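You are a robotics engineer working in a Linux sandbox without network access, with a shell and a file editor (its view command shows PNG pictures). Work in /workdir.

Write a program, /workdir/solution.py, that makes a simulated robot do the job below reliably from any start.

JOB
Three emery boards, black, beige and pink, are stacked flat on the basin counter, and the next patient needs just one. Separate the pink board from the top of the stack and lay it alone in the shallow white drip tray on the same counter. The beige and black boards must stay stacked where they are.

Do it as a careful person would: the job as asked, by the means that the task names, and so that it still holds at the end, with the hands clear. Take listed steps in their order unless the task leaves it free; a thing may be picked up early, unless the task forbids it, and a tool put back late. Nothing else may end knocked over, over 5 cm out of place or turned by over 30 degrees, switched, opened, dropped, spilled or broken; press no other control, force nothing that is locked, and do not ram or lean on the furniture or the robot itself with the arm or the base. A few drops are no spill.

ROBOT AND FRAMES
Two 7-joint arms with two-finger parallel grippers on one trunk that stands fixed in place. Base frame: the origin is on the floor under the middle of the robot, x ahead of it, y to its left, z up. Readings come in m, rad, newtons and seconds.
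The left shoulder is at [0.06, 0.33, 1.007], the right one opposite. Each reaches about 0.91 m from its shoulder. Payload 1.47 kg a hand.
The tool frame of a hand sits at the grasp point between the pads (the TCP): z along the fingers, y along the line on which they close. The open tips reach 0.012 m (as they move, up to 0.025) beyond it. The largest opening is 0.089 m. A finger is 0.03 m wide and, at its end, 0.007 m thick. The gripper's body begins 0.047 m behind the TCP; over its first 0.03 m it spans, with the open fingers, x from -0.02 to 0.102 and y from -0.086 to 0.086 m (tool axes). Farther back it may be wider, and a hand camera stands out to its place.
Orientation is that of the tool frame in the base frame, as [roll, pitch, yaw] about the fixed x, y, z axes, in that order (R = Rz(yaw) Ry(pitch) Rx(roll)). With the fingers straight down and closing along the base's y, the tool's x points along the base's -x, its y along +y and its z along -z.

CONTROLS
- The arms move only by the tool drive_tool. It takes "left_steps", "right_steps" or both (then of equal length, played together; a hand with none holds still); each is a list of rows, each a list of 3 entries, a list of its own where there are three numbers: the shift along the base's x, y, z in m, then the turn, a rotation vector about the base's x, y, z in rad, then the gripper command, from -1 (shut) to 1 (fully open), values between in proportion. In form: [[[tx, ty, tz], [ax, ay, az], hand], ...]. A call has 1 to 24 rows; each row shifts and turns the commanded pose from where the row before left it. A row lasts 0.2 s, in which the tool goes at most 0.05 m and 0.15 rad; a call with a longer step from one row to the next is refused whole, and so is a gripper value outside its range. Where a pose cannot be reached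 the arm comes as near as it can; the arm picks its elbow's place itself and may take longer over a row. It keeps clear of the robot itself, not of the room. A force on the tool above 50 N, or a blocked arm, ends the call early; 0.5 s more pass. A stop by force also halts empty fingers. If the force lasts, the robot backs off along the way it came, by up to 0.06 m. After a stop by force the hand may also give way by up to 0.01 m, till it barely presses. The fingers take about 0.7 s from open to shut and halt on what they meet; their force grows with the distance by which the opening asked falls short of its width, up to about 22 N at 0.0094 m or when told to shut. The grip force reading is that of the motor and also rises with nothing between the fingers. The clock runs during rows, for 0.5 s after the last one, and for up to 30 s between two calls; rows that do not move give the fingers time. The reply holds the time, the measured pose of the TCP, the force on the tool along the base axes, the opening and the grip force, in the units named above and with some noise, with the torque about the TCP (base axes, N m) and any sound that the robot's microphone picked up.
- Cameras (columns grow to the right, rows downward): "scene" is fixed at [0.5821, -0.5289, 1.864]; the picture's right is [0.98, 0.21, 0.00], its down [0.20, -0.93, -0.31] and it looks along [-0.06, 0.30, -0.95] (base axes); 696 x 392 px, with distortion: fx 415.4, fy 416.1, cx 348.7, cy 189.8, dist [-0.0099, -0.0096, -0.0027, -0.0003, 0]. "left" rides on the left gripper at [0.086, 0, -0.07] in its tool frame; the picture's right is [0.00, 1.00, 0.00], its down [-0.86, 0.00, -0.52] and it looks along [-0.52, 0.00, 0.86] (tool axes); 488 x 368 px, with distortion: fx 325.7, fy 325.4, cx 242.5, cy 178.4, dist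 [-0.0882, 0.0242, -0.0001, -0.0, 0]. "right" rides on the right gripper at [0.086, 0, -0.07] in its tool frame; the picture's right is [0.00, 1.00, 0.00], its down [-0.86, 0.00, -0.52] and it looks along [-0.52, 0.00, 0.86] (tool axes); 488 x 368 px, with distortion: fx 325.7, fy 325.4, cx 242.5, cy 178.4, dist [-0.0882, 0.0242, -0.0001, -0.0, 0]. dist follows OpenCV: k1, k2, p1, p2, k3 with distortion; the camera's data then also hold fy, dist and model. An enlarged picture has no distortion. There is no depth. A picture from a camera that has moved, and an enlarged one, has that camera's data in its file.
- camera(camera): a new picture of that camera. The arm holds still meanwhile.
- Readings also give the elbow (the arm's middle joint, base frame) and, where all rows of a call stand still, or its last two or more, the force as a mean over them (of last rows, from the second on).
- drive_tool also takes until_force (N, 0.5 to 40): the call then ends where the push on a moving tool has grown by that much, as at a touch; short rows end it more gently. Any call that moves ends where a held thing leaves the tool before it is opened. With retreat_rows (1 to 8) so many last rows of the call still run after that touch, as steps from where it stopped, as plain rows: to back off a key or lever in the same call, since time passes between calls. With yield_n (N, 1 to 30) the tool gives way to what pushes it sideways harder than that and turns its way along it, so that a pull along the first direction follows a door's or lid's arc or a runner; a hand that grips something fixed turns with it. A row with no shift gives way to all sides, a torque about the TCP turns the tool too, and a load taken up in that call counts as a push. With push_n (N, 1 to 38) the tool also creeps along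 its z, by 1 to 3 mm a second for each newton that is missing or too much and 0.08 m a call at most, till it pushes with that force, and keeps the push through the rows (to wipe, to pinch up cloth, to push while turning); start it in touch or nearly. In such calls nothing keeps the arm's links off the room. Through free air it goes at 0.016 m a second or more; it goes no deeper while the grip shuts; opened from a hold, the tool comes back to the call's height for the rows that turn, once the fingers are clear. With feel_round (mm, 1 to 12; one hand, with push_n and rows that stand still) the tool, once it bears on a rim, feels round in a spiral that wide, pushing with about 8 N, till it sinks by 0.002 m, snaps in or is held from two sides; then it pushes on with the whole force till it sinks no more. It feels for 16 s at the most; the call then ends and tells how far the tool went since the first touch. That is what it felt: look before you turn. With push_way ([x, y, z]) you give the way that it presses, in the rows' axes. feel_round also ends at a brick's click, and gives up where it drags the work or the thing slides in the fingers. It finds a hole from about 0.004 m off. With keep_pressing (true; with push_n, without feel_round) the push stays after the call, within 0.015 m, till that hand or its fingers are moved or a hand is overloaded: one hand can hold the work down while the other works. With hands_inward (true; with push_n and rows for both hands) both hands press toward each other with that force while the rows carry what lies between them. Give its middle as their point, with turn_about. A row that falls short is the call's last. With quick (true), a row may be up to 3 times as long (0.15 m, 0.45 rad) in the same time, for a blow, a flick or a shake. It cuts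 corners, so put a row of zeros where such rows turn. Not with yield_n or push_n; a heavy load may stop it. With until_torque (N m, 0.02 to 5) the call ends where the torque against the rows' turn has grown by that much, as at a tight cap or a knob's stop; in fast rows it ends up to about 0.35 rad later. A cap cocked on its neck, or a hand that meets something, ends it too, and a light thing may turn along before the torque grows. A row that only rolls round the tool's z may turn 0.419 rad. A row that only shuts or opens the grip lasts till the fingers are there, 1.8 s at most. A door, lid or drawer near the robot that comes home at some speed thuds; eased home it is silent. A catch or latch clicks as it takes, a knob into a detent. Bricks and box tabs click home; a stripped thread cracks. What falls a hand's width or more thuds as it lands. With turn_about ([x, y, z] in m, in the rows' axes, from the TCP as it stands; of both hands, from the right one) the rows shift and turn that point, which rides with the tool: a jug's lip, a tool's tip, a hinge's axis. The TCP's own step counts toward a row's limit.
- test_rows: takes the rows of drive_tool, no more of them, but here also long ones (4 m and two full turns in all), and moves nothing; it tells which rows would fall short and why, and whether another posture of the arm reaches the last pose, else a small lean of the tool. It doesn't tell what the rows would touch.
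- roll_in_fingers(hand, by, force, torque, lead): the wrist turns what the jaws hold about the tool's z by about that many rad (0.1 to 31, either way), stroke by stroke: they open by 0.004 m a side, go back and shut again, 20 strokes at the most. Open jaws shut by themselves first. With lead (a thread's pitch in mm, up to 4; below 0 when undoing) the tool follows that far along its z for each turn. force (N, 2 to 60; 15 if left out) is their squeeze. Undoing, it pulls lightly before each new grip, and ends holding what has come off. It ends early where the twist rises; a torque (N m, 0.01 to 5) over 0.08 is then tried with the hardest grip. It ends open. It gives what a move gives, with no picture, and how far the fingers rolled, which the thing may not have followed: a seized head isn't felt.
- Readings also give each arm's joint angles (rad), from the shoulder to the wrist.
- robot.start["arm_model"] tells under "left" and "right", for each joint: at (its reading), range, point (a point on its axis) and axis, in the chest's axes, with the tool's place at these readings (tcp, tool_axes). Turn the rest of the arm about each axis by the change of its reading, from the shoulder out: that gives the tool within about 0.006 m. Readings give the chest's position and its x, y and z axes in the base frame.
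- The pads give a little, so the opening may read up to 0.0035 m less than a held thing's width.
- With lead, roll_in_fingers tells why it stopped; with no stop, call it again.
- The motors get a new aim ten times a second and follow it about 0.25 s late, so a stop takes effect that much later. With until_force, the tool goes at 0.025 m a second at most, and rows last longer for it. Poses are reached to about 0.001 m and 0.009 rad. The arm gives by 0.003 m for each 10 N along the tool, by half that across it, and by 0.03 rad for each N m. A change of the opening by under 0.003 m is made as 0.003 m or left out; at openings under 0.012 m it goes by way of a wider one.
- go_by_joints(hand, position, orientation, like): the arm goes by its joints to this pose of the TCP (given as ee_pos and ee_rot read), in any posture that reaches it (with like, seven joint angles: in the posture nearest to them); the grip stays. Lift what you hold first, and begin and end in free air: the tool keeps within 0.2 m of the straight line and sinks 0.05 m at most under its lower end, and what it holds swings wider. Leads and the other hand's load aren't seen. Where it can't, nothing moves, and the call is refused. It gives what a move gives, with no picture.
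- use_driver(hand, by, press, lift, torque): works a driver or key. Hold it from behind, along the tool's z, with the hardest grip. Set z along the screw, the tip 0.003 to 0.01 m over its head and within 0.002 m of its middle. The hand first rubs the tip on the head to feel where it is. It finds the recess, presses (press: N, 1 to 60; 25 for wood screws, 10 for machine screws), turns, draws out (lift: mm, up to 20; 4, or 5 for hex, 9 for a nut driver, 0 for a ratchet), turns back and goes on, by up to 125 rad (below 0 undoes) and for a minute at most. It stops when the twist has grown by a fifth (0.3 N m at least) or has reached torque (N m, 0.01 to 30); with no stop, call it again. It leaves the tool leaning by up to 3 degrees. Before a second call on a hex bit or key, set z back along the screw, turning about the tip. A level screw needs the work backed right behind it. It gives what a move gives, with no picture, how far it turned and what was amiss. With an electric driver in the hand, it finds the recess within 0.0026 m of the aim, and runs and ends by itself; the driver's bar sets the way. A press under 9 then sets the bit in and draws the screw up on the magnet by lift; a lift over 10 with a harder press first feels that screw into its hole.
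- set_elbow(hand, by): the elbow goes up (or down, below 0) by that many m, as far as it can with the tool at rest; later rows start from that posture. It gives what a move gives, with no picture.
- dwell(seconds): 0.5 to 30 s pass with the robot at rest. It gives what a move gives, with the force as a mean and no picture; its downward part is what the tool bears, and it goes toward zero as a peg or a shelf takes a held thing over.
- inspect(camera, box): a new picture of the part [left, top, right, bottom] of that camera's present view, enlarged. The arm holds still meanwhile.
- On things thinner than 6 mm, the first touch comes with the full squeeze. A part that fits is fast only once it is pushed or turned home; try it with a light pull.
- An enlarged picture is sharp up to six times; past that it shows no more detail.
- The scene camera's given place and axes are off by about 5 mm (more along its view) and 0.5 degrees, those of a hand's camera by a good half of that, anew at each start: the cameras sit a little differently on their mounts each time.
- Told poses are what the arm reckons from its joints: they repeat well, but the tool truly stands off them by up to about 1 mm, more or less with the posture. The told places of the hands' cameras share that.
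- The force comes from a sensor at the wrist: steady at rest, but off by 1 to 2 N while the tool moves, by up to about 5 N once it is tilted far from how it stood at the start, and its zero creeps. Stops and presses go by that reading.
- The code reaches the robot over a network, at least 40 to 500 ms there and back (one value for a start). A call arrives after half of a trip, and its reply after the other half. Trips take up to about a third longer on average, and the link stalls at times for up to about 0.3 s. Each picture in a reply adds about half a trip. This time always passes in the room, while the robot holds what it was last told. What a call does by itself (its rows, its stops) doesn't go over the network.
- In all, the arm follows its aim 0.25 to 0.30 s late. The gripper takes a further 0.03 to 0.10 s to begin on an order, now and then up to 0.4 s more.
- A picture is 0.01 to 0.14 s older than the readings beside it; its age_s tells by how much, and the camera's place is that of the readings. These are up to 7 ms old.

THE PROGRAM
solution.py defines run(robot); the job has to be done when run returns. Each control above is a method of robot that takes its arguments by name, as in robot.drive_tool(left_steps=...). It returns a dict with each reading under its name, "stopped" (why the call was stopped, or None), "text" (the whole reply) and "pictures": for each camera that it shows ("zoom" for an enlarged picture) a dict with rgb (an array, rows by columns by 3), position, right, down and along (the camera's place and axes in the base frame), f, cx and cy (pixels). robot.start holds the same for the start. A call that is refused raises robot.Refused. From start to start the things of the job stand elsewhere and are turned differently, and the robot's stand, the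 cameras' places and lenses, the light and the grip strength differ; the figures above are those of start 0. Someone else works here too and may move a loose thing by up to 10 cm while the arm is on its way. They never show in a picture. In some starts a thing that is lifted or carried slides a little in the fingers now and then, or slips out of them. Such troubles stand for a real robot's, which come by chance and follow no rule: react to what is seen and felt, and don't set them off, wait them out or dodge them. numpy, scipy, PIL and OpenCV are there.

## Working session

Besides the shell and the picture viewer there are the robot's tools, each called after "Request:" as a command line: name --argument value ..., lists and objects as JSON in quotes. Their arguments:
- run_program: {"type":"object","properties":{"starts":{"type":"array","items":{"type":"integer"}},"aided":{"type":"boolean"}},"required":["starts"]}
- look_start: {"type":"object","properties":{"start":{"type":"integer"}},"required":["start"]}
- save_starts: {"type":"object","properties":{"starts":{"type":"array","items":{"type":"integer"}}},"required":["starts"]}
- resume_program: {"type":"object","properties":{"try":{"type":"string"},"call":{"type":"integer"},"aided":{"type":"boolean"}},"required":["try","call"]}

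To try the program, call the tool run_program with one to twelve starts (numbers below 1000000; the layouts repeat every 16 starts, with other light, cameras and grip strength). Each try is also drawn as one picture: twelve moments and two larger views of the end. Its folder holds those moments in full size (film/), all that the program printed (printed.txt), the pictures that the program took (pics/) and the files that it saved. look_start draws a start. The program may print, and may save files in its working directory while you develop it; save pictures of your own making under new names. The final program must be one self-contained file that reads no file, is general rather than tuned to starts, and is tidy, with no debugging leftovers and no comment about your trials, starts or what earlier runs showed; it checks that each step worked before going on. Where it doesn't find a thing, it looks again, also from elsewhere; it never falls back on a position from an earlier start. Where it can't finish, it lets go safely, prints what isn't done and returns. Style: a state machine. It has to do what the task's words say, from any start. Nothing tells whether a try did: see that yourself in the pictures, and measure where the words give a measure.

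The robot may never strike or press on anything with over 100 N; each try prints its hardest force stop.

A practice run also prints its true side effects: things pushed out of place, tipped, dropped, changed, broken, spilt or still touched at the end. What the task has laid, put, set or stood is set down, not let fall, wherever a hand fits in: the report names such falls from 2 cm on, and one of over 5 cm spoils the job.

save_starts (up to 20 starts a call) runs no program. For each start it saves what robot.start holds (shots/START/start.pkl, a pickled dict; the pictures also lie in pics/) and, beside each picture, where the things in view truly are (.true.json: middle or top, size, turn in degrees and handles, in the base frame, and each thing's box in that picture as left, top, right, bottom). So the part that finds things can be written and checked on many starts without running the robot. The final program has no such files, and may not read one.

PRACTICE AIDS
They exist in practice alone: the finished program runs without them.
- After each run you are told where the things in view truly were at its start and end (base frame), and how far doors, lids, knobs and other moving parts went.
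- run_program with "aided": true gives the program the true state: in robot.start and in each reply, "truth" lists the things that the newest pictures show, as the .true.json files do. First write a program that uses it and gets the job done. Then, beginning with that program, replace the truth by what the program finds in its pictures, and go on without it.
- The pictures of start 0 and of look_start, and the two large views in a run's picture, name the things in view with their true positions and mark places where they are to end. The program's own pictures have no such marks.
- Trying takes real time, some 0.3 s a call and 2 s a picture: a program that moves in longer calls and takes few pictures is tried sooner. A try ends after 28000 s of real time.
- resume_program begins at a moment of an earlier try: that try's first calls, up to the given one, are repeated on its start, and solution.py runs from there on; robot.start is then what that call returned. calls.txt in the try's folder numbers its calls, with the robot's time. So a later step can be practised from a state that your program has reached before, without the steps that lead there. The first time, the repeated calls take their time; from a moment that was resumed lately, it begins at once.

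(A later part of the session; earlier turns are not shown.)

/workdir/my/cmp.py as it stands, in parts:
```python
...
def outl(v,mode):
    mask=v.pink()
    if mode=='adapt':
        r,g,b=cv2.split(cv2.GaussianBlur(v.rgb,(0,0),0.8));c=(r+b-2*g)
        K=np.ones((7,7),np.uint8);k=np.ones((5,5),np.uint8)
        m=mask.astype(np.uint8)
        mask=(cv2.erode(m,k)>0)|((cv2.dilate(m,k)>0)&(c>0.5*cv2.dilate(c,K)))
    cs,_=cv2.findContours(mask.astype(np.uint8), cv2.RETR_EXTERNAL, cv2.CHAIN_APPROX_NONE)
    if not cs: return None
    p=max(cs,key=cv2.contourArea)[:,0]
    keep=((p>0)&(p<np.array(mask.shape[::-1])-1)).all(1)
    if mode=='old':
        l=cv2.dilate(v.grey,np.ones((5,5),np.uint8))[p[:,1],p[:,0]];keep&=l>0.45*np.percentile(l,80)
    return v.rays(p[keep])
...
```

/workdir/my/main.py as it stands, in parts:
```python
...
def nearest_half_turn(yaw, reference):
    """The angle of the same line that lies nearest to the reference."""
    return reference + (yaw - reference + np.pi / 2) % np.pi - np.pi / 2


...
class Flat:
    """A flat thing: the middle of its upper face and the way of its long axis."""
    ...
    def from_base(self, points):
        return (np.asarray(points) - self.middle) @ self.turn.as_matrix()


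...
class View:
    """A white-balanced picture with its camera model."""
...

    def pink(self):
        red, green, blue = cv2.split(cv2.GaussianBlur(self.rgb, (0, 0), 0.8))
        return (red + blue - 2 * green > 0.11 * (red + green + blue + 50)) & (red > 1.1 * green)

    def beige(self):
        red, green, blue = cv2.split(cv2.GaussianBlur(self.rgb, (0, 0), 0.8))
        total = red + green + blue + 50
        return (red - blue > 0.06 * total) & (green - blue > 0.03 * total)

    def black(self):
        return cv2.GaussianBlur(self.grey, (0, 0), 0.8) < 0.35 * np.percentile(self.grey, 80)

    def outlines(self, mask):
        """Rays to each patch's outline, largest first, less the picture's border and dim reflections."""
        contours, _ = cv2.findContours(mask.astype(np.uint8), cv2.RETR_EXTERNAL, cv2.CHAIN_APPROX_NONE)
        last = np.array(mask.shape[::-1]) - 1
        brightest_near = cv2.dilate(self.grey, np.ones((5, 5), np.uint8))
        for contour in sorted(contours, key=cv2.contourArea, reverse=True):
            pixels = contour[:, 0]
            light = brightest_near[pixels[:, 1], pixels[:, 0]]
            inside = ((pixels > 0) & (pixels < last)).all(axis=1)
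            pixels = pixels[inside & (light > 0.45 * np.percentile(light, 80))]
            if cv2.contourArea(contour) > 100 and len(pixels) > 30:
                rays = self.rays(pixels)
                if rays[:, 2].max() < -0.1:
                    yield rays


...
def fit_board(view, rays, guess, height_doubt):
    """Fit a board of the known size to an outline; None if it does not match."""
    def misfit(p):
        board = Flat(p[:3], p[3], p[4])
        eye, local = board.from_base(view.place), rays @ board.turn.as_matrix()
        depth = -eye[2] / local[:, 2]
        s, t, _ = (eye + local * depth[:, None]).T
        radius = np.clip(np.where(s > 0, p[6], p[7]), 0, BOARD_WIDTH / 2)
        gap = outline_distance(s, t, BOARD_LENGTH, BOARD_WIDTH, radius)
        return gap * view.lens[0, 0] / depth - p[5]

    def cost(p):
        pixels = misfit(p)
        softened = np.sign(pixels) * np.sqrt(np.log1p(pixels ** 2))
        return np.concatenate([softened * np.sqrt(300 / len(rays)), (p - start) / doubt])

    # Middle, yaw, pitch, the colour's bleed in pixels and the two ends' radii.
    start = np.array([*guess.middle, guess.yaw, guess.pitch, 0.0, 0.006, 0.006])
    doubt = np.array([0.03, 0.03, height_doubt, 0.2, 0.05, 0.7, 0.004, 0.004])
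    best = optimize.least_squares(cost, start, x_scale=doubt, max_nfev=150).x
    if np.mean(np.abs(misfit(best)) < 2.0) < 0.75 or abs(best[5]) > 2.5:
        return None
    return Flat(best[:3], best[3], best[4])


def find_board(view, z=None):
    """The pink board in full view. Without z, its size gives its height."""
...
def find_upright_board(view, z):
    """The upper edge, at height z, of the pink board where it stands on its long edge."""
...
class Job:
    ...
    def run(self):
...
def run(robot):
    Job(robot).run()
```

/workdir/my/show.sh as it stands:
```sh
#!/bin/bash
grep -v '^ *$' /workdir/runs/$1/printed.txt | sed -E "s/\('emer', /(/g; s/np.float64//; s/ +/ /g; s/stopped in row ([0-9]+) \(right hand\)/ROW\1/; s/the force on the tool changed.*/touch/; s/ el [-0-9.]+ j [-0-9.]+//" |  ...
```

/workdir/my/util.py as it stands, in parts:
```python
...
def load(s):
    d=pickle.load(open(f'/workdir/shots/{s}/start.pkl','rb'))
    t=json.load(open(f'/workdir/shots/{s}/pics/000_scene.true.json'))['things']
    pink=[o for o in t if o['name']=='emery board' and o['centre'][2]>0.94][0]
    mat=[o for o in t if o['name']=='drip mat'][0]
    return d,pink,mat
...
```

View /workdir/my/refl.png

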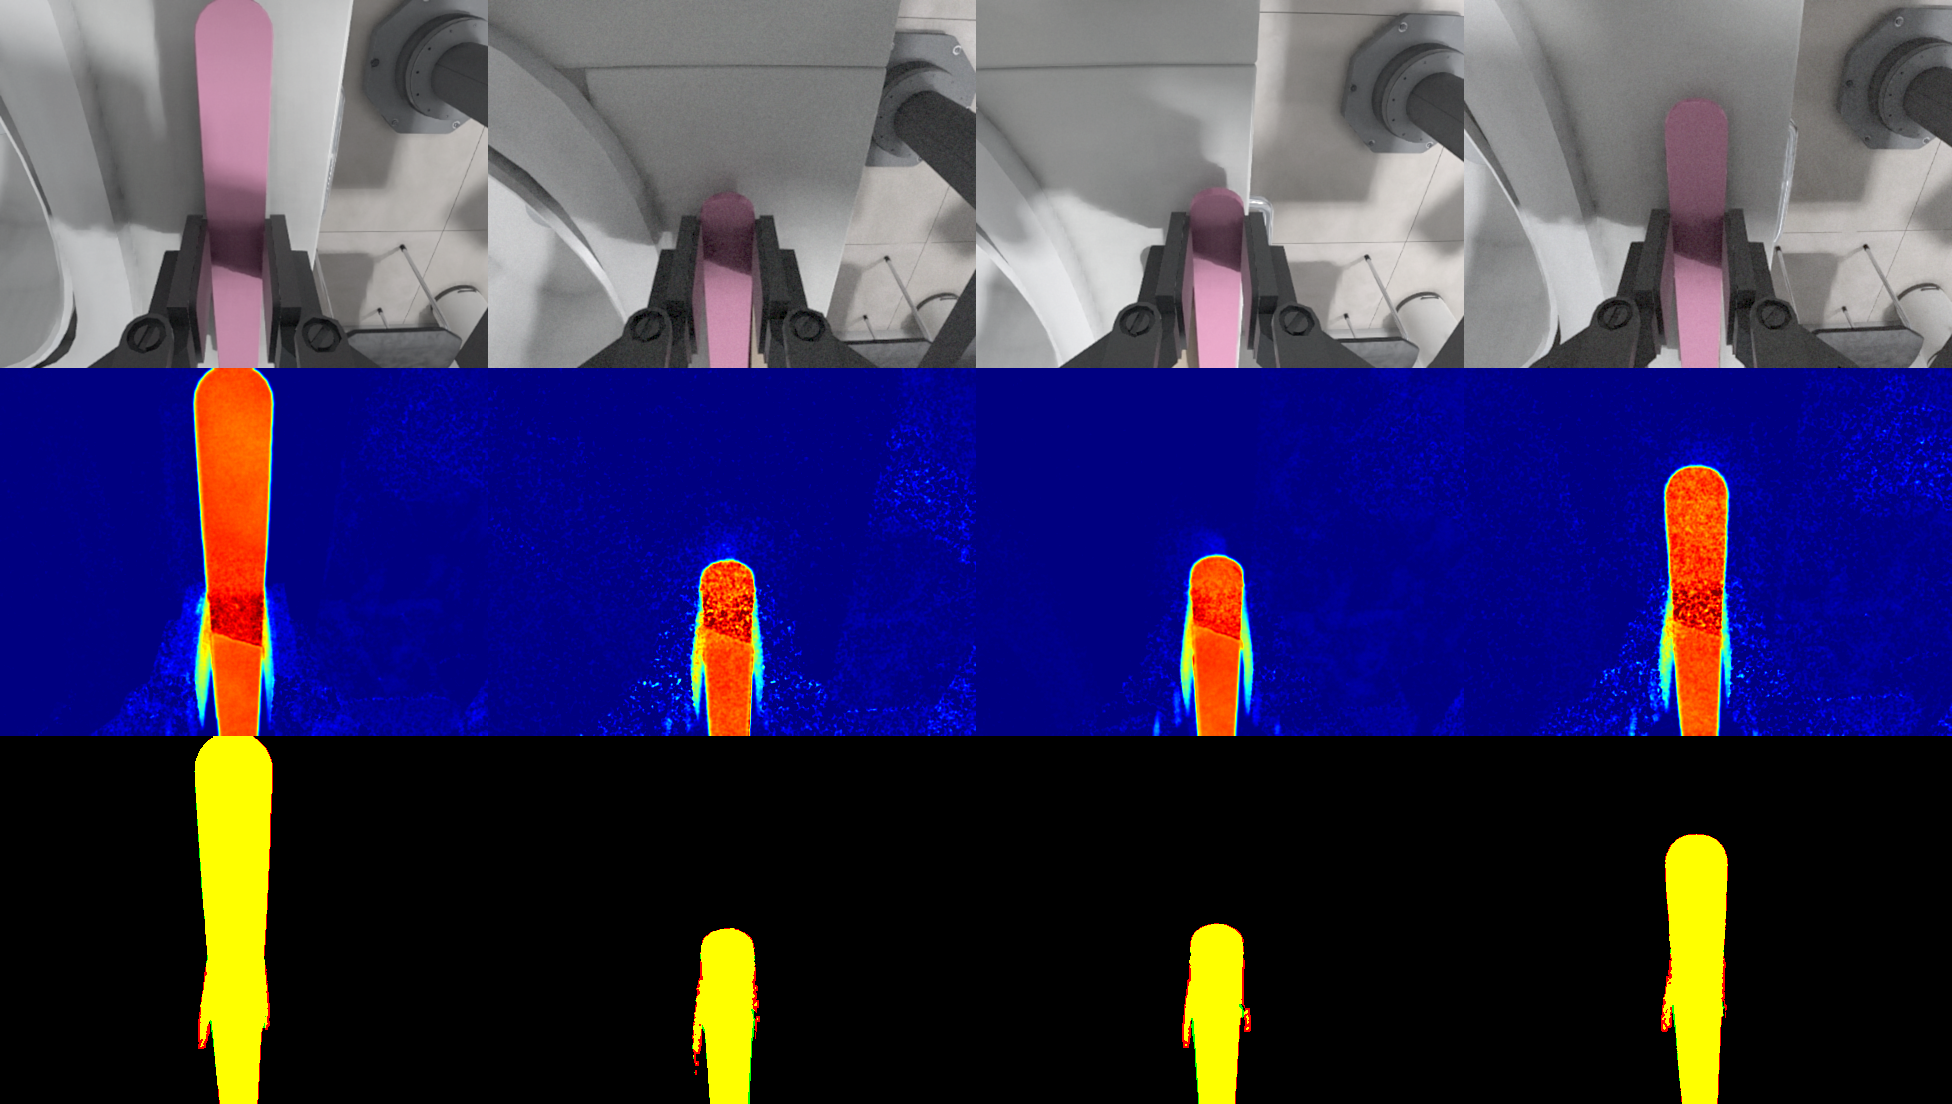

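```bash
cd /workdir/my && cp main.py main_v2.py && python - <<'E'
s=open('main.py').read()
old=s[s.index("    def pink(self):"):s.index("    def beige(self):")]
new='''    def pink(self):
        """The board's colour without its paler reflections, out to where half of its tint is left."""
        red, green, blue = cv2.split(cv2.GaussianBlur(self.rgb, (0, 0), 0.8))
        tint, total = red + blue - 2 * green, red + green + blue
        core = (tint > 0.11 * (total + 50)) & (red > 1.1 * green)
        if core.any():
            purity = tint / (total + 15)
            core = ndimage.binary_opening(core & (purity > 0.8 * min(np.median(purity[core]), 0.25)))
        fringe = ndimage.binary_dilation(core, iterations=3) & (tint > ndimage.maximum_filter(tint, 7) / 2)
        return fringe | ndimage.binary_erosion(core, iterations=2, border_value=1)

'''
s=s.replace(old,new)
old=s[s.index("    def outlines(self, mask):"):s.index("            if cv2.contourArea(contour) > 100")]
new='''    def outlines(self, mask):
        """Rays to each patch's outline, largest first, less the picture's border."""
        contours, _ = cv2.findContours(mask.astype(np.uint8), cv2.RETR_EXTERNAL, cv2.CHAIN_APPROX_NONE)
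        last = np.array(mask.shape[::-1]) - 1
        for contour in sorted(contours, key=cv2.contourArea, reverse=True):
            pixels = contour[:, 0]
            pixels = pixels[((pixels > 0) & (pixels < last)).all(axis=1)]
'''
s=s.replace(old,new)
open('main.py','w').write(s)
s=open('cmp.py').read()
a=s.index("    mask=v.pink()");b=s.index("    cs,_=cv2")
s=s[:a]+"    import main_v2\n    mask=v.pink() if mode=='adapt' else main_v2.View.pink(v)\n"+s[b:]
s=s.replace("[:24]","[:40]")
open('cmp.py','w').write(s)
E
python cmp.py 008 009 010 011 012 013 014; python - <<'E'
import pickle,numpy as np
np.set_printoptions(precision=2, suppress=True,linewidth=200)
R=pickle.load(open('/workdir/my/cmp.pkl','rb'))
for r in R:
    a=r[-1]
    if abs(a[2,4])>1.2 or a[2,6]<0.82: print(r[:4],a[0],a[2])
E
```

```text
336
old
[[ -6.8   -3.72 -11.61  -0.86  -5.02  -1.6    0.77]
 [ -3.65  -3.39  -7.41  -0.75  -1.28  -0.57   0.8 ]
 [ -2.93  -2.6   -5.89  -0.49  -0.44  -0.38   0.87]
 [  0.16  -0.33  -1.9   -0.08   0.29   0.03   0.99]
 [  3.68   2.27   1.8    0.42   1.41   0.36   1.  ]
 [  7.11   3.25   2.74   0.69   3.84   0.89   1.  ]
 [  8.42   3.6    3.41   1.15   4.63   2.15   1.  ]]
none
[[ -8.04  -3.74 -12.74  -0.87  -5.07  -1.67   0.57]
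 [ -3.75  -3.4   -7.82  -0.75  -1.11  -0.49   0.72]
 [ -2.99  -2.61  -5.93  -0.49  -0.36  -0.29   0.76]
 [ -0.11  -0.33  -1.93  -0.08   0.36   0.02   0.96]
 [  3.61   2.27   2.07   0.4    1.68   0.38   1.  ]
 [  6.46   3.24   2.93   0.67   4.71   0.94   1.  ]
 [  8.41   3.59   3.45   1.26   5.64   2.27   1.  ]]
adapt
[[-6.8  -3.78 -8.13 -0.8  -5.32 -2.5   0.8 ]
 [-3.59 -3.51 -5.9  -0.72 -2.16 -1.4   0.82]
 [-2.78 -2.71 -4.74 -0.46 -0.84 -0.66  0.86]
 [ 0.08 -0.36 -2.64 -0.04 -0.02 -0.39  0.99]
 [ 3.55  2.1   1.69  0.35  0.61 -0.08  1.  ]
 [ 4.27  3.14  3.17  0.7   1.2   0.12  1.  ]
 [ 8.34  3.36  4.29  0.91  1.68  0.27  1.  ]]
('008_start13', 5, 'lift', 0) [ 3.27  1.48  2.37  0.05 -0.29  0.12  0.97] [ 2.95  1.35  0.89  0.09 -0.16  0.27  0.8 ]
('008_start13', 11, 'lift', 0) [ 3.18  1.8   2.45  0.02 -0.4   0.12  0.98] [ 2.94  1.64  1.56  0.06 -0.2   0.08  0.82]
('008_start13', 17, 'lift', 0) [ 3.71  1.89  2.03 -0.04 -0.27  0.1   0.98] [ 3.42  1.76  0.62 -0.   -0.13  0.22  0.8 ]
('008_start13', 23, 'lift', 0) [ 3.5   1.65  2.14 -0.02 -0.36  0.11  0.97] [ 3.35  1.49  1.22  0.02 -0.14  0.07  0.82]
('008_start13', 29, 'lift', 0) [ 3.71  1.89  2.16 -0.27 -0.35  0.11  0.99] [ 3.5   1.73  1.29 -0.23 -0.1   0.08  0.82]
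('008_start13', 35, 'lift', 0) [ 3.75  1.92  2.74 -0.26 -0.43  0.15  0.97] [ 3.51  1.79  1.85 -0.23 -0.06  0.12  0.81]
('008_start6', 20, 'lift', 2) [-0.27 -3.43 -0.89  0.95  1.02 -0.42  0.97] [-0.49 -3.55 -1.9   0.91  1.68 -0.3   0.85]
('008_start6', 25, 'line_up', 2) [-0.38 -2.88 -1.15  0.73  1.32  0.31  1.  ] [-0.35 -3.14 -0.8   0.78  1.26 -0.42  1.  ]
('008_start6', 27, 'lift', 2) [-0.63 -3.21 -0.92  0.34  1.37  0.05  0.95] [-0.73 -3.37 -1.42  0.35  1.52 -0.26  0.89]
('009_start7', 7, 'draw_off', 1) [ 0.74  2.42 -3.38 -0.5  -0.78 -0.37  1.  ] [ 0.87  2.45 -3.83 -0.55 -1.26 -0.42  0.92]
('010_start1', 7, 'draw_off', 2) [ 0.88  0.31 -2.12 -0.48 -1.26 -0.29  1.  ] [ 1.06  0.21 -3.05 -0.39 -2.13 -0.4   0.9 ]
('010_start1', 9, 'carry', 2) [ 0.37 -0.36 -3.45 -0.3  -2.01 -0.43  0.99] [ 0.39 -0.48 -3.07 -0.25 -1.73 -0.37  0.91]
('010_start1', 11, 'carry', 2) [ 0.4  -0.2  -3.64 -0.27 -1.98 -0.45  0.99] [ 0.31 -0.31 -3.3  -0.23 -1.6  -0.39  0.91]
('010_start8', 17, 'line_up', 5) [ 2.04 -2.07 -1.75 -0.34 -4.86  0.23  1.  ] [ 2.39 -2.22 -0.55 -0.19 -5.27 -0.51  1.  ]
('010_start8', 18, 'feel_height', 5) [ 1.58 -2.63 -1.93 -0.38 -5.02  0.09  1.  ] [ 1.63 -2.7  -1.23 -0.29 -5.32 -0.46  1.  ]
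('010_start8', 24, 'line_up', 2) [ 1.06 -1.95 -0.93 -0.21  1.64  0.    1.  ] [ 1.28 -2.08 -0.21 -0.08  1.39 -0.62  1.  ]
('010_start8', 25, 'feel_height', 2) [ 0.84 -2.42 -1.25 -0.2   1.78  0.03  1.  ] [ 0.92 -2.54 -0.58 -0.07  1.48 -0.61  1.  ]
('010_start9', 12, 'line_up', 2) [ 3.68 -2.12 -5.86 -0.13  1.62  0.1   1.  ] [ 3.84 -2.23 -5.02  0.03  1.26 -0.52  1.  ]
('013_start2', 10, 'feel_height', 0) [-2.8  -0.94 -6.67 -0.39 -0.09  0.14  0.8 ] [-2.38 -1.21 -2.66 -0.63 -2.14 -1.84  1.  ]
('013_start2', 14, 'line_up', 0) [-2.5  -0.91 -6.7  -0.3   0.15  0.08  1.  ] [-1.18 -0.78 -1.97 -0.45 -1.99 -1.93  1.  ]
('013_start2', 15, 'feel_height', 0) [-3.05 -0.99 -6.83 -0.21  0.1   0.2   0.99] [-2.26 -0.85 -3.04 -0.36 -1.71 -1.56  1.  ]
('013_start2', 19, 'line_up', 0) [-2.66 -1.15 -7.4  -0.28  0.24  0.2   1.  ] [-1.25 -0.97 -1.72 -0.45 -2.41 -1.93  0.99]
('013_start2', 20, 'feel_height', 0) [-2.94 -1.1  -7.43 -0.15  0.65  0.51  1.  ] [-2.2  -0.97 -3.48 -0.29 -1.29 -1.27  1.  ]
('013_start2', 24, 'line_up', 0) [-2.93 -0.43 -7.74 -0.37  0.48  0.32  0.98] [ 2.05 -0.32 -0.63 -0.57 -1.94 -2.1   0.99]
('013_start2', 25, 'feel_height', 0) [-1.6  -0.71 -3.48 -0.32  1.68 -0.29  0.99] [ 0.37 -0.56 -4.09 -0.52 -2.14 -1.44  1.  ]
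('013_start2', 29, 'line_up', 0) [ 1.18 -1.01 -3.74 -0.26  0.64 -0.33  1.  ] [-6.8  -0.93 -5.65 -0.41 -2.19 -0.76  1.  ]
('013_start2', 30, 'feel_height', 0) [ 3.3  -1.26 -4.13 -0.18  1.6  -0.28  0.99] [-4.23 -1.17 -5.74 -0.3  -1.29 -0.65  1.  ]
('013_start2', 34, 'line_up', 0) [-3.64 -0.84 -8.35 -0.26  1.    0.72  1.  ] [-2.07 -0.64 -3.24 -0.39 -1.31 -1.36  1.  ]
('013_start22', 34, 'line_up', 0) [-3.26  0.07 -5.5   0.26  0.42  0.66  1.  ] [-2.11  0.15 -1.53  0.09 -1.33 -1.27  1.  ]
('013_start22', 39, 'line_up', 0) [-2.42  0.32  0.04  0.47  0.77 -0.    1.  ] [-0.96  0.51 -0.11  0.13 -1.95 -1.39  1.  ]
('014_start0', 10, 'feel_height', 0) [ 3.01  0.92  0.54 -0.29 -0.51  0.02  0.97] [ 2.43  1.3  -4.25 -0.46 -2.31 -0.73  1.  ]
('014_start0', 14, 'line_up', 0) [ 1.05  1.15 -0.18 -0.01  1.47  0.04  0.98] [ 3.05  1.35 -4.15 -0.44 -3.1  -0.82  1.  ]
('014_start0', 15, 'feel_height', 0) [-0.02  0.94 -0.02 -0.09  1.16  0.06  0.98] [ 2.48  1.23 -4.52 -0.38 -2.49 -0.71  1.  ]
('014_start0', 16, 'lift', 0) [0.73 0.41 1.62 0.55 2.56 0.25 0.79] [ 2.65  0.65 -1.52 -0.17 -1.4  -0.27  0.8 ]
('014_start0', 17, 'draw_clear', 1) [-3.56  1.51 -1.38  1.13  4.1   0.06  0.97] [ 2.85  1.63 -2.21  0.26 -1.95 -0.44  0.87]
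('014_start1', 9, 'line_up', 27) [ 2.84  0.81 -5.99  0.1  -1.51 -0.88  1.  ] [ 1.1   0.43 -8.13  0.13 -1.84 -1.29  0.99]
('014_start1', 11, 'lift', 0) [ 2.97  0.76 -1.46  0.06 -0.12 -0.15  0.87] [ 3.4   0.4  -3.32 -0.13 -1.75 -0.41  0.87]
('014_start1', 12, 'draw_clear', 0) [ 1.72  0.47 -1.88 -0.16  1.74 -0.11  0.91] [ 4.32  0.18 -3.07 -0.18 -1.94 -0.39  0.84]
```

```bash
cd /workdir/my && python - <<'E'
s=open('main.py').read()
s=s.replace("guess.yaw, guess.pitch, 0.0, 0.006, 0.006])","guess.yaw, guess.pitch, -0.5, 0.006, 0.006])")
s=s.replace("< 2.0) < 0.75 or abs(best[5]) > 2.5:","< 2.0) < 0.7 or abs(best[5]) > 3:")
s=s.replace("# Middle, yaw, pitch, the colour's bleed in pixels and the two ends' radii.","# Middle, yaw, pitch, the outline's offset in pixels and the two ends' radii.")
open('main.py','w').write(s)
E
cat > cmp2.py <<'E'
import sys,glob,pickle,os,json
os.environ['OMP_NUM_THREADS']='1'
import main,main_v2,numpy as np
from multiprocessing import Pool
np.set_printoptions(precision=2, suppress=True,linewidth=200)
def one(run):
    out=[]
    for i,(st,cam,r,last) in enumerate(pickle.load(open(run,'rb'))[:40]):
        T=[o for o in r.get('truth',[]) if o['name']=='emery board']
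        if not T or st not in('approach','survey'): continue
        t=T[0];e=main.Flat(np.array(t['centre'])+[0,0,.0022],main.nearest_half_turn(np.radians(t['yaw']),main.PICK_YAW))
        row=[]
        for m in(main_v2,main):
            b=m.find_board(m.View(r['pictures'][cam]),None if (i==0 or cam=='right') else e.middle[2])
            row.append([np.nan]*5 if b is None else [*(e.from_base(b.middle)*1000),np.degrees(main.nearest_half_turn(b.yaw-e.yaw,0)),np.degrees(b.pitch)])
        out.append((run.split('/')[-2],i,cam+('0' if i==0 else ''),t.get('tilt'),np.array(row)))
    return out
if __name__=='__main__':
    runs=sorted(sum([glob.glob(f'/workdir/runs/{p}*/log.pkl') for p in sys.argv[1:]],[]))
    R=sum(Pool().map(one,runs),[])
    for cam in('scene0','scene','right'):
        A=np.array([r[-1] for r in R if r[2]==cam]);print(cam,len(A))
        for k,m in enumerate(('old','new')):
            print(m,np.isnan(A[:,k,0]).sum());print(np.nanpercentile(A[:,k],[0,10,50,90,100],axis=0))
    for r in R:
        if np.isnan(r[-1]).any(): print(r[:4],r[-1][0],r[-1][1])
E
python cmp2.py 008 009 010 012 013 014; ls ../shots/30 ../shots/30/pics
```

```text
scene0 36
old 0
[[-16.05 -14.34 -29.41  -0.61  -0.85]
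 [-11.73  -8.54 -24.87  -0.52  -0.76]
 [ -0.84  -0.65 -18.51  -0.07  -0.18]
 [ 12.9    5.45  -4.05   0.43   0.85]
 [ 18.88  11.3    0.57   0.47   0.98]]
new 0
[[-11.48 -14.27 -22.2   -0.73  -0.41]
 [ -8.57  -8.93 -11.21  -0.35  -0.39]
 [ -0.04  -0.79  -7.41  -0.03  -0.03]
 [ 13.67   7.     3.06   0.34   0.16]
 [ 18.65  11.43   4.13   0.49   0.24]]
scene 94
old 9
[[-12.06 -12.34  -2.23  -1.16  -5.21]
 [ -5.95  -5.32  -1.2   -0.64  -3.35]
 [ -0.34   3.52  -0.58   0.18  -0.11]
 [  7.29   7.13   0.08   0.78   1.82]
 [ 14.55  17.03   0.84   1.57   4.25]]
new 0
[[-11.52 -12.61  -2.18  -0.81  -2.76]
 [ -9.27  -5.1   -1.01  -0.43  -1.8 ]
 [ -3.43   3.31  -0.3    0.2    0.25]
 [  7.26   6.31   0.35   0.55   1.39]
 [ 14.45  17.35   0.96   1.06   3.1 ]]
right 208
old 18
[[-11.    -3.46 -29.69  -0.56  -3.99]
 [ -5.42  -2.12 -13.53  -0.37  -1.18]
 [ -0.42  -0.14  -3.06   0.    -0.15]
 [  4.19   2.85   2.6    0.6    3.31]
 [ 11.21   4.35   8.14   2.82   8.24]]
new 17
[[ -6.53  -3.92 -17.    -0.69  -4.9 ]
 [ -3.58  -2.44  -8.08  -0.43  -2.27]
 [  0.09  -0.44  -2.28  -0.01  -0.07]
 [  3.76   2.38   3.51   0.46   1.43]
 [  8.72   3.98   9.08   2.3    3.44]]
('013_start0', 6, 'scene', 90) [nan nan nan nan nan] [-9.86 -2.48 -0.23  0.36  0.34]
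('013_start0', 7, 'right', 90) [nan nan nan nan nan] [nan nan nan nan nan]
('013_start0', 9, 'right', 90) [nan nan nan nan nan] [nan nan nan nan nan]
('013_start0', 10, 'scene', 90) [nan nan nan nan nan] [-9.87 -2.52 -0.22  0.3   0.24]
('013_start0', 11, 'right', 90) [nan nan nan nan nan] [nan nan nan nan nan]
('013_start0', 13, 'right', 90) [nan nan nan nan nan] [nan nan nan nan nan]
('013_start0', 14, 'scene', 90) [nan nan nan nan nan] [-9.27 -2.45 -0.13  0.35  0.97]
('013_start0', 15, 'right', 90) [nan nan nan nan nan] [nan nan nan nan nan]
('013_start0', 17, 'right', 90) [nan nan nan nan nan] [nan nan nan nan nan]
('013_start0', 18, 'scene', 90) [nan nan nan nan nan] [-9.27 -2.43 -0.14  0.34  0.95]
('013_start0', 19, 'right', 90) [nan nan nan nan nan] [nan nan nan nan nan]
('013_start0', 21, 'right', 90) [nan nan nan nan nan] [nan nan nan nan nan]
('013_start0', 22, 'scene', 90) [nan nan nan nan nan] [-9.28 -2.49 -0.13  0.27  0.83]
('013_start0', 23, 'right', 90) [nan nan nan nan nan] [nan nan nan nan nan]
('013_start0', 25, 'right', 90) [nan nan nan nan nan] [nan nan nan nan nan]
('013_start0', 26, 'scene', 90) [nan nan nan nan nan] [-9.28 -2.43 -0.13  0.36  0.86]
('013_start0', 27, 'right', 90) [nan nan nan nan nan] [nan nan nan nan nan]
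('013_start0', 29, 'right', 90) [nan nan nan nan nan] [nan nan nan nan nan]
('013_start0', 30, 'scene', 90) [nan nan nan nan nan] [-9.29 -2.37 -0.12  0.38  0.75]
('013_start0', 31, 'right', 90) [nan nan nan nan nan] [nan nan nan nan nan]
('013_start0', 33, 'right', 90) [nan nan nan nan nan] [nan nan nan nan nan]
('013_start0', 34, 'scene', 90) [nan nan nan nan nan] [-9.57 -2.43  0.35  0.36  3.1 ]
('013_start0', 35, 'right', 90) [nan nan nan nan nan] [nan nan nan nan nan]
('013_start0', 37, 'right', 90) [nan nan nan nan nan] [nan nan nan nan nan]
('013_start0', 38, 'scene', 90) [nan nan nan nan nan] [-9.28 -2.45 -0.14  0.34  0.92]
('013_start0', 39, 'right', 90) [nan nan nan nan nan] [nan nan nan nan nan]
('014_start2', 12, 'right', 0) [nan nan nan nan nan] [-4.18 -0.85 -9.61 -0.55  1.39]
../shots/30:
pics
start.pkl

../shots/30/pics:
000_left.json
000_left.png
000_left.true.json
000_right.json
000_right.png
000_right.true.json
000_scene.json
000_scene.png
000_scene.true.json
```

```bash
cd /workdir/my && head -c 900 ../shots/30/pics/000_scene.true.json; echo; cat > t4.py <<'E'
import sys,glob,pickle,os,json
os.environ['OMP_NUM_THREADS']='1'
from main import *
np.set_printoptions(precision=1, suppress=True,linewidth=200)
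L=pickle.load(open('/workdir/runs/013_start0/log.pkl','rb'))
for i in(7,9,11,13):
    st,cam,r,last=L[i];t=[o for o in r['truth'] if o['name']=='emery board'][0]
    e=find_upright_board(View(r['pictures'][cam]),t['centre'][2]+0.01)
    print(st,t['centre'],t['yaw'],e and ((e.middle-t['centre'])*1000,np.degrees(e.yaw)))
E=[]
for d in sorted(glob.glob('/workdir/shots/*'),key=lambda d:int(d.split('/')[-1])):
    s=pickle.load(open(d+'/start.pkl','rb'));T=json.load(open(d+'/pics/000_scene.true.json'))
    T=T if isinstance(T,list) else T.get('things',T)
    t=[o for o in T if o['name']=='emery board'][0]
    b=find_board(View(s['pictures']['scene']))
    if b is None: print(d,None);continue
    E.append([*((b.middle-t['centre'])*1000),np.degrees(nearest_half_turn(b.yaw-np.radians(t['yaw']),0))])
print(len(E));print(np.percentile(E,[0,10,50,90,100],axis=0))
E
python t4.py
```

```text
{"time_s": 0.0, "things": [{"name": "emery board", "centre": [0.61, -0.11, 0.941], "size": [0.17, 0.02, 0.004], "yaw": -90.0, "tilt": 0, "foot_top_z": [0.939, 0.943], "box": [368, 145, 421, 196]}, {"name": "drip mat", "top": [0.698, -0.403, 0.934], "size": [0.238, 0.158], "yaw": -3.0}, {"name": "emery board", "centre": [0.61, -0.08, 0.932], "size": [0.17, 0.02, 0.004], "yaw": -90.0, "tilt": 0, "foot_top_z": [0.93, 0.934], "box": [391, 138, 428, 180]}, {"name": "emery board", "centre": [0.61, -0.095, 0.937], "size": [0.17, 0.02, 0.004], "yaw": -90.0, "tilt": 0, "foot_top_z": [0.934, 0.939], "box": [380, 142, 425, 191]}, {"name": "drip tray", "centre": [0.698, -0.403, 0.934], "size": [0.25, 0.17, 0.008], "yaw": -3.0, "tilt": 0, "foot_top_z": [0.93, 0.938], "box": [272, 221, 393, 349]}]}
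survey [0.583, -0.191, 0.94] -90.0 (array([-3.1, -6.7, 10. ]), np.float64(-89.87882293015718))
approach [0.583, -0.191, 0.94] -90.0 (array([ 1.8, -3.8, 10. ]), np.float64(-89.71312138438223))
survey [0.583, -0.191, 0.94] -90.0 (array([-2.9, -6.3, 10. ]), np.float64(-89.78610552847387))
approach [0.583, -0.191, 0.94] -90.0 (array([ 1.9, -3.6, 10. ]), np.float64(-89.8302170187235))
56
[[-14.3 -18.6 -19.4  -0.7]
 [ -8.9  -9.5 -15.5  -0.4]
 [ -1.9  -0.3  -4.8   0. ]
 [  5.9   8.3   3.4   0.4]
 [ 11.8  18.6   7.5   0.5]]
```

```bash
cd /workdir/my && ./show.sh 014_start22 170 | sed -n 22,140p
```

```text
15 feel_height PIC right [([0.56, -0.11, 0.941], -90.0, 0), ([0.56, -0.095, 0.937], -90.0, 0), ([0.56, -0.08, 0.932], -90.0, 0), ('drip', [0.654, -0.372, 0.934], -11.0, 0
 track_board F([ 0.5597 -0.107 0.9401] y-90.0 p-0.2)
16 pinch 21.0 [0.559, -0.107, 0.9731] [-179.9 0.2 -90.2] F [0.2, -0.3, -0.1] o 0.0324 0.0 
17 pinch 22.9 [0.5601, -0.1069, 0.9645] [179.8 -0.3 -89.7] F [0.2, -0.4, -0.1] o 0.0324 0.0 
18 pinch 24.3 [0.5601, -0.107, 0.9647] [179.8 -0.3 -89.7] F [0.1, -0.3, 0.0] o 0.02 18.6 
19 lift 25.8 [0.5599, -0.1072, 0.9721] [-179.9 0.2 -89.7] F [0.2, -0.2, -0.4] o 0.02 18.6 
20 lift PIC right [([0.56, -0.11, 0.949], -90.0, 0), ([0.56, -0.095, 0.937], -90.0, 0), ([0.56, -0.08, 0.932], -90.0, 0), ('drip', [0.654, -0.372, 0.934], -11.0, 0)]
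 track_board F([ 0.56 -0.1063 0.9469] y-89.9 p0.4)
21 draw_off 27.2 [0.5672, -0.1272, 0.9722] [-179.9 0.2 -89.7] F [-0.2, -0.2, 0.0] o 0.02 18.7 
22 draw_off 28.6 [0.5673, -0.1272, 0.9723] [-179.9 0.2 -89.7] F [0.0, -0.2, -0.1] o 0.032 0.0 
draw_off: INJECTED (0.008, -0.02)
23 recover 29.9 [0.5673, -0.1272, 0.9723] [-179.9 0.2 -89.7] F [0.0, -0.2, 0.0] o 0.032 0.1 
24 recover 31.1 [0.5673, -0.1272, 0.9723] [-179.9 0.2 -89.7] F [0.0, -0.1, 0.0] o 0.032 0.1 
25 recover 32.5 [0.5676, -0.1267, 0.9884] [-179.9 0.2 -89.7] F [0.2, -0.4, -0.3] o 0.032 0.2 
26 recover 34.2 [0.5676, -0.1273, 1.0793] [-179.9 0.2 -89.7] F [0.3, 0.0, 0.0] o 0.032 0.1 
27 recover JOINTS 36.5 [0.2998, -0.2807, 1.1898] [ 179.9 0.2 -120. ] F [0.3, -0.1, -0.3] o 0.032 0.1 el -0.1719 j [-0.86 -0.85 0.46 1.94 0.38 1.98 1.71] 
28 survey PIC scene [([0.58, -0.129, 0.937], -90.0, 27), ([0.56, -0.095, 0.937], -90.0, 0), ([0.56, -0.08, 0.932], -90.0, 0), ('drip', [0.654, -0.372, 0.934], -11.0, 0)]
 find_board F([ 0.5789 -0.1266 0.938 ] y-89.8 p-1.6)
 find_tray (F([ 0.6509 -0.3706 0.9381] y168.0 p0.0), (0.9086393496298033))
 room_in_tray -0.23236376891314353
29 approach 40.7 [0.3001, -0.2803, 1.1898] [ 179.9 0. -120. ] F [0.3, -0.2, 0.1] o 0.0888 0.0 
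30 approach JOINTS 42.9 [0.5792, -0.1737, 1.0977] [180. 0.1 -89.8] F [0.4, -0.3, 0.0] o 0.0888 0.1 el -0.1828 j [-1.92 -0.61 1.72 1.33 0.61 1.69 1.48] 
31 approach PIC right [([0.58, -0.129, 0.937], -90.0, 27), ([0.56, -0.095, 0.937], -90.0, 0), ([0.56, -0.08, 0.932], -90.0, 0), ('drip', [0.654, -0.372, 0.934], -11.0, 0)
 find_board F([ 0.5791 -0.1289 0.9395] y-89.7 p-1.2)
32 approach 44.1 [0.5785, -0.1598, 1.0397] [180. 0. -89.8] F [0.2, -0.1, 0.1] o 0.0888 0.0 
33 approach PIC right [([0.58, -0.129, 0.937], -90.0, 27), ([0.56, -0.095, 0.937], -90.0, 0), ([0.56, -0.08, 0.932], -90.0, 0), ('drip', [0.654, -0.372, 0.934], -11.0, 0)
 find_board F([ 0.579 -0.1273 0.9363] y-89.7 p0.6)
 cover 0.8176547792105262
 find_tray (F([ 0.651 -0.3713 0.9381] y168.0 p0.0), (0.8918276298189923))
34 line_up 48.1 [0.5785, -0.16, 1.0398] [180. 0.1 -89.8] F [0.2, 0.2, 0.2] o 0.032 0.0 
35 line_up 49.9 [0.5804, -0.2086, 0.9827] [180. 0.1 -89.8] F [0.2, 0.0, -0.2] o 0.032 0.0 
36 line_up PIC right [([0.58, -0.129, 0.937], -90.0, 27), ([0.56, -0.095, 0.937], -90.0, 0), ([0.56, -0.08, 0.932], -90.0, 0), ('drip', [0.654, -0.372, 0.934], -11.0, 0)]
 jaw_offset -0.0004
 track_board F([ 0.579 -0.1257 0.9341] y-89.7 p0.7)
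37 feel_height 51.6 [0.5803, -0.2087, 0.9828] [-179.7 0.5 -89.8] F [0.2, 0.0, -0.1] o 0.012 0.0 
38 feel_height 52.8 [0.5791, -0.1968, 0.9748] [179.9 -0.4 -89.4] F [0.1, -0.4, -0.1] o 0.012 0.1 
39 feel_height 56.1 [0.5792, -0.1961, 0.9615] [179.9 -0.4 -89.4] F [0.0, -0.3, 0.1] o 0.012 0.0 ROW13: touch
40 feel_height 57.3 [0.5792, -0.1962, 0.9672] [179.9 -0.4 -89.4] F [0.2, -0.2, -0.1] o 0.012 0.0 
41 feel_height 58.8 [0.5792, -0.1962, 0.9671] [179.9 -0.4 -89.4] F [0.3, -0.2, -0.2] o 0.032 0.2 
42 feel_height PIC right [([0.582, -0.128, 0.932], -89.0, 0), ([0.56, -0.095, 0.937], -90.0, 0), ([0.56, -0.08, 0.932], -90.0, 0), ('drip', [0.654, -0.372, 0.934], -11.0,
 track_board F([ 0.5809 -0.1254 0.9356] y-88.1 p2.2)
43 pinch 59.8 [0.5834, -0.1966, 0.9668] [180. 2.3 -88. ] F [0.2, 0.1, -0.3] o 0.032 0.0 
44 pinch 61.6 [0.5835, -0.1976, 0.9576] [180. 2.3 -88.1] F [0.3, -0.2, -0.1] o 0.032 0.0 
45 pinch 63.2 [0.5841, -0.1977, 0.9599] [-179.8 2.2 -88.1] F [-0.2, -0.3, 3.4] o 0.0147 0.1 
pinch: the fingers did not get hold of the board's edges
46 recover 64.5 [0.5841, -0.1977, 0.9599] [-179.7 2.2 -88.1] F [-0.2, -0.3, 3.4] o 0.0147 0.0 
47 recover 65.9 [0.5835, -0.1978, 0.9575] [179.8 2.5 -88.1] F [0.1, -0.2, 0.1] o 0.032 0.0 
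48 recover 67.4 [0.5837, -0.1978, 0.9735] [179.9 2.5 -88.1] F [0.3, -0.2, -0.2] o 0.032 0.1 
49 recover 69.2 [0.5839, -0.1981, 1.0796] [179.9 2.5 -88.1] F [0.4, 0.1, -0.2] o 0.032 0.0 
50 recover JOINTS 71.4 [0.3, -0.2804, 1.1899] [-179.9 0.2 -120. ] F [0.4, -0.1, -0.3] o 0.032 0.1 el -0.1709 j [-0.86 -0.85 0.46 1.94 0.38 1.97 1.71] 
51 survey PIC scene [([0.589, -0.128, 0.932], -91.0, 0), ([0.56, -0.095, 0.937], -90.0, 0), ([0.56, -0.08, 0.932], -90.0, 0), ('drip', [0.654, -0.372, 0.934], -11.0, 0)]
 find_board F([ 0.5889 -0.1276 0.9373] y-90.0 p-5.9)
 find_tray (F([ 0.6509 -0.3716 0.9381] y168.0 p0.0), (0.9027585149522377))
 room_in_tray -0.2331531465059302
52 approach 75.8 [0.3001, -0.2802, 1.1898] [-180. 0.1 -120. ] F [0.3, -0.1, -0.3] o 0.0883 0.2 
53 approach JOINTS 78.1 [0.5888, -0.1752, 1.0975] [179.9 -0.2 -89.9] F [0.1, -0.1, 0.0] o 0.0883 0.0 el -0.1841 j [-1.98 -0.63 1.75 1.28 0.62 1.7 1.48] 
54 approach PIC right [([0.589, -0.128, 0.932], -91.0, 0), ([0.56, -0.095, 0.937], -90.0, 0), ([0.56, -0.08, 0.932], -90.0, 0), ('drip', [0.654, -0.372, 0.934], -11.0, 0)
 find_board F([ 0.5892 -0.125 0.9281] y-90.8 p0.5)
55 approach 79.5 [0.5889, -0.1566, 1.0278] [-180. 0.2 -91.1] F [0.4, -0.3, -0.1] o 0.0883 0.0 
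56 approach PIC right [([0.589, -0.128, 0.932], -91.0, 0), ([0.56, -0.095, 0.937], -90.0, 0), ([0.56, -0.08, 0.932], -90.0, 0), ('drip', [0.654, -0.372, 0.934], -11.0, 0)
 find_board F([ 0.5889 -0.1251 0.9305] y-90.7 p-0.2)
 cover 0.4555687926663978
 find_tray (F([ 0.6529 -0.3711 0.9381] y168.0 p0.0), (0.920134210936595))
57 line_up 84.0 [0.5888, -0.1563, 1.028] [-180. 0.2 -91. ] F [0.4, -0.2, -0.2] o 0.032 0.1 
58 line_up 85.6 [0.5878, -0.2046, 0.9772] [-179.9 -0.4 -90.5] F [0.3, -0.1, -0.2] o 0.032 0.0 
59 line_up PIC right [([0.589, -0.128, 0.932], -91.0, 0), ([0.56, -0.095, 0.937], -90.0, 0), ([0.56, -0.08, 0.932], -90.0, 0), ('drip', [0.654, -0.372, 0.934], -11.0, 0)]
 jaw_offset -0.0009000000000000001
 track_board F([ 0.5888 -0.1278 0.931 ] y-90.8 p0.1)
60 feel_height 87.3 [0.5878, -0.2047, 0.9772] [-179.9 -0.4 -90.5] F [0.2, 0.0, 0.0] o 0.012 0.1 
61 feel_height 88.3 [0.5876, -0.1995, 0.9719] [179.9 0.2 -91. ] F [0.4, -0.3, 0.2] o 0.012 0.0 
62 feel_height 91.5 [0.5882, -0.1989, 0.9594] [179.9 0.2 -91. ] F [0.1, -0.1, 0.5] o 0.012 0.1 ROW13: touch
63 feel_height 92.8 [0.5877, -0.1997, 0.966] [179.9 0.3 -91. ] F [0.1, -0.3, 0.1] o 0.012 0.0 
64 feel_height 94.2 [0.5877, -0.1997, 0.966] [179.9 0.3 -91. ] F [0.2, -0.2, -0.3] o 0.032 0.1 
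65 feel_height PIC right [([0.59, -0.128, 0.932], -91.0, 0), ([0.56, -0.095, 0.937], -90.0, 0), ([0.56, -0.08, 0.932], -90.0, 0), ('drip', [0.654, -0.372, 0.934], -11.0, 
 track_board F([ 0.5887 -0.1279 0.9313] y-90.9 p0.6)
66 pinch 95.2 [0.588, -0.1986, 0.9634] [179.9 0.3 -91. ] F [0.0, -0.3, 0.2] o 0.032 0.0 
67 pinch 96.9 [0.5875, -0.1989, 0.9597] [-179.6 0. -91. ] F [-1.0, -0.3, -0.1] o 0.0315 0.1 ROW5: touch
pinch: the fingers did not get hold of the board's edges
68 recover 98.2 [0.5878, -0.1987, 0.9603] [-179.8 -0.4 -91. ] F [-0.1, -0.2, 0.0] o 0.032 0.0 
69 recover 99.4 [0.5878, -0.1987, 0.9602] [-179.8 -0.4 -91. ] F [-0.3, -0.3, -0.1] o 0.032 0.0 
70 recover 100.8 [0.5873, -0.1983, 0.975] [-179.8 -0.4 -91. ] F [0.0, -0.2, -0.1] o 0.032 0.1 
71 recover 102.7 [0.5885, -0.1996, 1.081] [-179.7 -0.5 -91.1] F [0.0, -0.7, 0.1] o 0.032 0.1 
72 recover JOINTS 104.9 [0.2994, -0.2801, 1.1903] [-180. 0. -120.1] F [-0.2, -0.3, 0.1] o 0.032 0.0 el -0.172 j [-0.85 -0.85 0.46 1.93 0.37 1.98 1.72] 
73 survey PIC scene [([0.59, -0.128, 0.932], -91.0, 0), ([0.56, -0.095, 0.937], -90.0, 0), ([0.56, -0.08, 0.932], -90.0, 0), ('drip', [0.654, -0.372, 0.934], -11.0, 0)]
 find_board F([ 0.5906 -0.1263 0.9374] y-90.3 p-5.2)
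 find_tray (F([ 0.6526 -0.3703 0.9381] y168.0 p0.0), (0.9000561018366942))
 room_in_tray -0.23325845520181912
74 approach 109.3 [0.2998, -0.2798, 1.1902] [ 179.9 -0.1 -120.1] F [-0.1, -0.2, -0.1] o 0.0883 0.0 
75 approach JOINTS 111.5 [0.5904, -0.1737, 1.0967] [179.8 -0.1 -90.1] F [-0.1, -0.1, 0.0] o 0.0883 0.1 el -0.183 j [-1.99 -0.64 1.76 1.26 0.64 1.71 1.48] 
76 approach PIC right [([0.59, -0.128, 0.932], -91.0, 0), ([0.56, -0.095, 0.937], -90.0, 0), ([0.56, -0.08, 0.932], -90.0, 0), ('drip', [0.654, -0.372, 0.934], -11.0, 0)]
 find_board F([ 0.5889 -0.1272 0.9323] y-90.9 p-1.1)
77 approach 112.7 [0.5884, -0.1582, 1.0336] [-179.5 0.2 -91.2] F [-0.1, -0.4, -0.1] o 0.0883 0.1 
78 approach PIC right [([0.59, -0.128, 0.932], -91.0, 0), ([0.56, -0.095, 0.937], -90.0, 0), ([0.56, -0.08, 0.932], -90.0, 0), ('drip', [0.654, -0.372, 0.934], -11.0, 0)]
 find_board F([ 0.5889 -0.1251 0.9289] y-90.9 p-0.1)
 cover 0.4360433767004068
 find_tray (F([ 0.6529 -0.3711 0.9381] y168.0 p0.0), (0.9138489039840536))
79 line_up 117.1 [0.5882, -0.158, 1.0334] [-179.5 0.2 -91.2] F [-0.2, -0.3, -0.1] o 0.0315 0.0 
80 line_up 118.8 [0.5876, -0.2057, 0.9758] [179.8 0. -91.1] F [0.0, 0.0, -0.1] o 0.0315 0.0 
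81 line_up PIC right [([0.59, -0.128, 0.932], -91.0, 0), ([0.56, -0.095, 0.937], -90.0, 0), ([0.56, -0.08, 0.932], -90.0, 0), ('drip', [0.654, -0.372, 0.934], -11.0, 0)]
 jaw_offset -0.0006000000000000001
 track_board F([ 0.5892 -0.1268 0.9301] y-91.0 p0.4)
82 feel_height 120.4 [0.5876, -0.2059, 0.9757] [179.8 0. -91.1] F [-0.1, -0.1, -0.2] o 0.0115 0.0 
83 feel_height 121.4 [0.5882, -0.1978, 0.9711] [179.8 0. -90.6] F [-0.2, -0.1, -0.2] o 0.0115 0.2 
84 feel_height 124.4 [0.5884, -0.198, 0.9594] [179.8 0. -90.8] F [-0.2, -0.4, 0.3] o 0.0115 0.1 ROW12: touch
85 feel_height 125.6 [0.5876, -0.1979, 0.9656] [179.9 0.1 -90.6] F [0.0, -0.3, -0.3] o 0.0115 0.1 
86 feel_height 127.1 [0.5876, -0.1978, 0.9656] [179.9 0.1 -90.6] F [-0.2, -0.2, -0.3] o 0.0315 0.1 
87 feel_height PIC right [([0.59, -0.128, 0.932], -91.0, 0), ([0.56, -0.095, 0.937], -90.0, 0), ([0.56, -0.08, 0.932], -90.0, 0), ('drip', [0.654, -0.372, 0.934], -11.0, 
 track_board F([ 0.589 -0.1268 0.9306] y-90.8 p0.0)
88 pinch 128.1 [0.5887, -0.1976, 0.9633] [180. -0.3 -90.9] F [0.0, -0.3, -0.1] o 0.0315 0.2 
89 pinch 129.5 [0.5886, -0.1976, 0.9609] [179.9 -0.2 -90.9] F [-0.9, -0.1, 0.1] o 0.0313 0.1 ROW4: touch
pinch: the fingers did not get hold of the board's edges
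90 recover 130.8 [0.5886, -0.1977, 0.9611] [180. -0.2 -90.9] F [-0.2, -0.3, 0.2] o 0.0315 0.1 
91 recover 132.1 [0.5886, -0.1977, 0.961] [179.9 -0.2 -90.9] F [-0.2, -0.2, 0.1] o 0.0315 0.0 
92 recover 133.5 [0.5885, -0.1982, 0.9764] [180. -0.2 -90.9] F [0.0, -0.2, -0.4] o 0.0315 0.0 
93 recover 135.4 [0.5881, -0.1971, 1.0802] [180. -0.2 -90.9] F [0.1, -0.2, 0.0] o 0.0315 0.0 
94 recover JOINTS 137.6 [0.3003, -0.2801, 1.1899] [ 180. 0. -120.1] F [0.1, -0.6, -0.4] o 0.0315 0.1 el -0.1719 j [-0.85 -0.85 0.46 1.93 0.37 1.98 1.72] 
95 survey PIC scene [([0.59, -0.128, 0.932], -91.0, 0), ([0.56, -0.095, 0.937], -90.0, 0), ([0.56, -0.08, 0.932], -90.0, 0), ('drip', [0.654, -0.372, 0.934], -11.0, 0)]
 find_board F([ 0.5903 -0.1268 0.9374] y-90.1 p-5.3)
 find_tray (F([ 0.6523 -0.3708 0.9381] y168.0 p0.0), (0.898469760062198))
```

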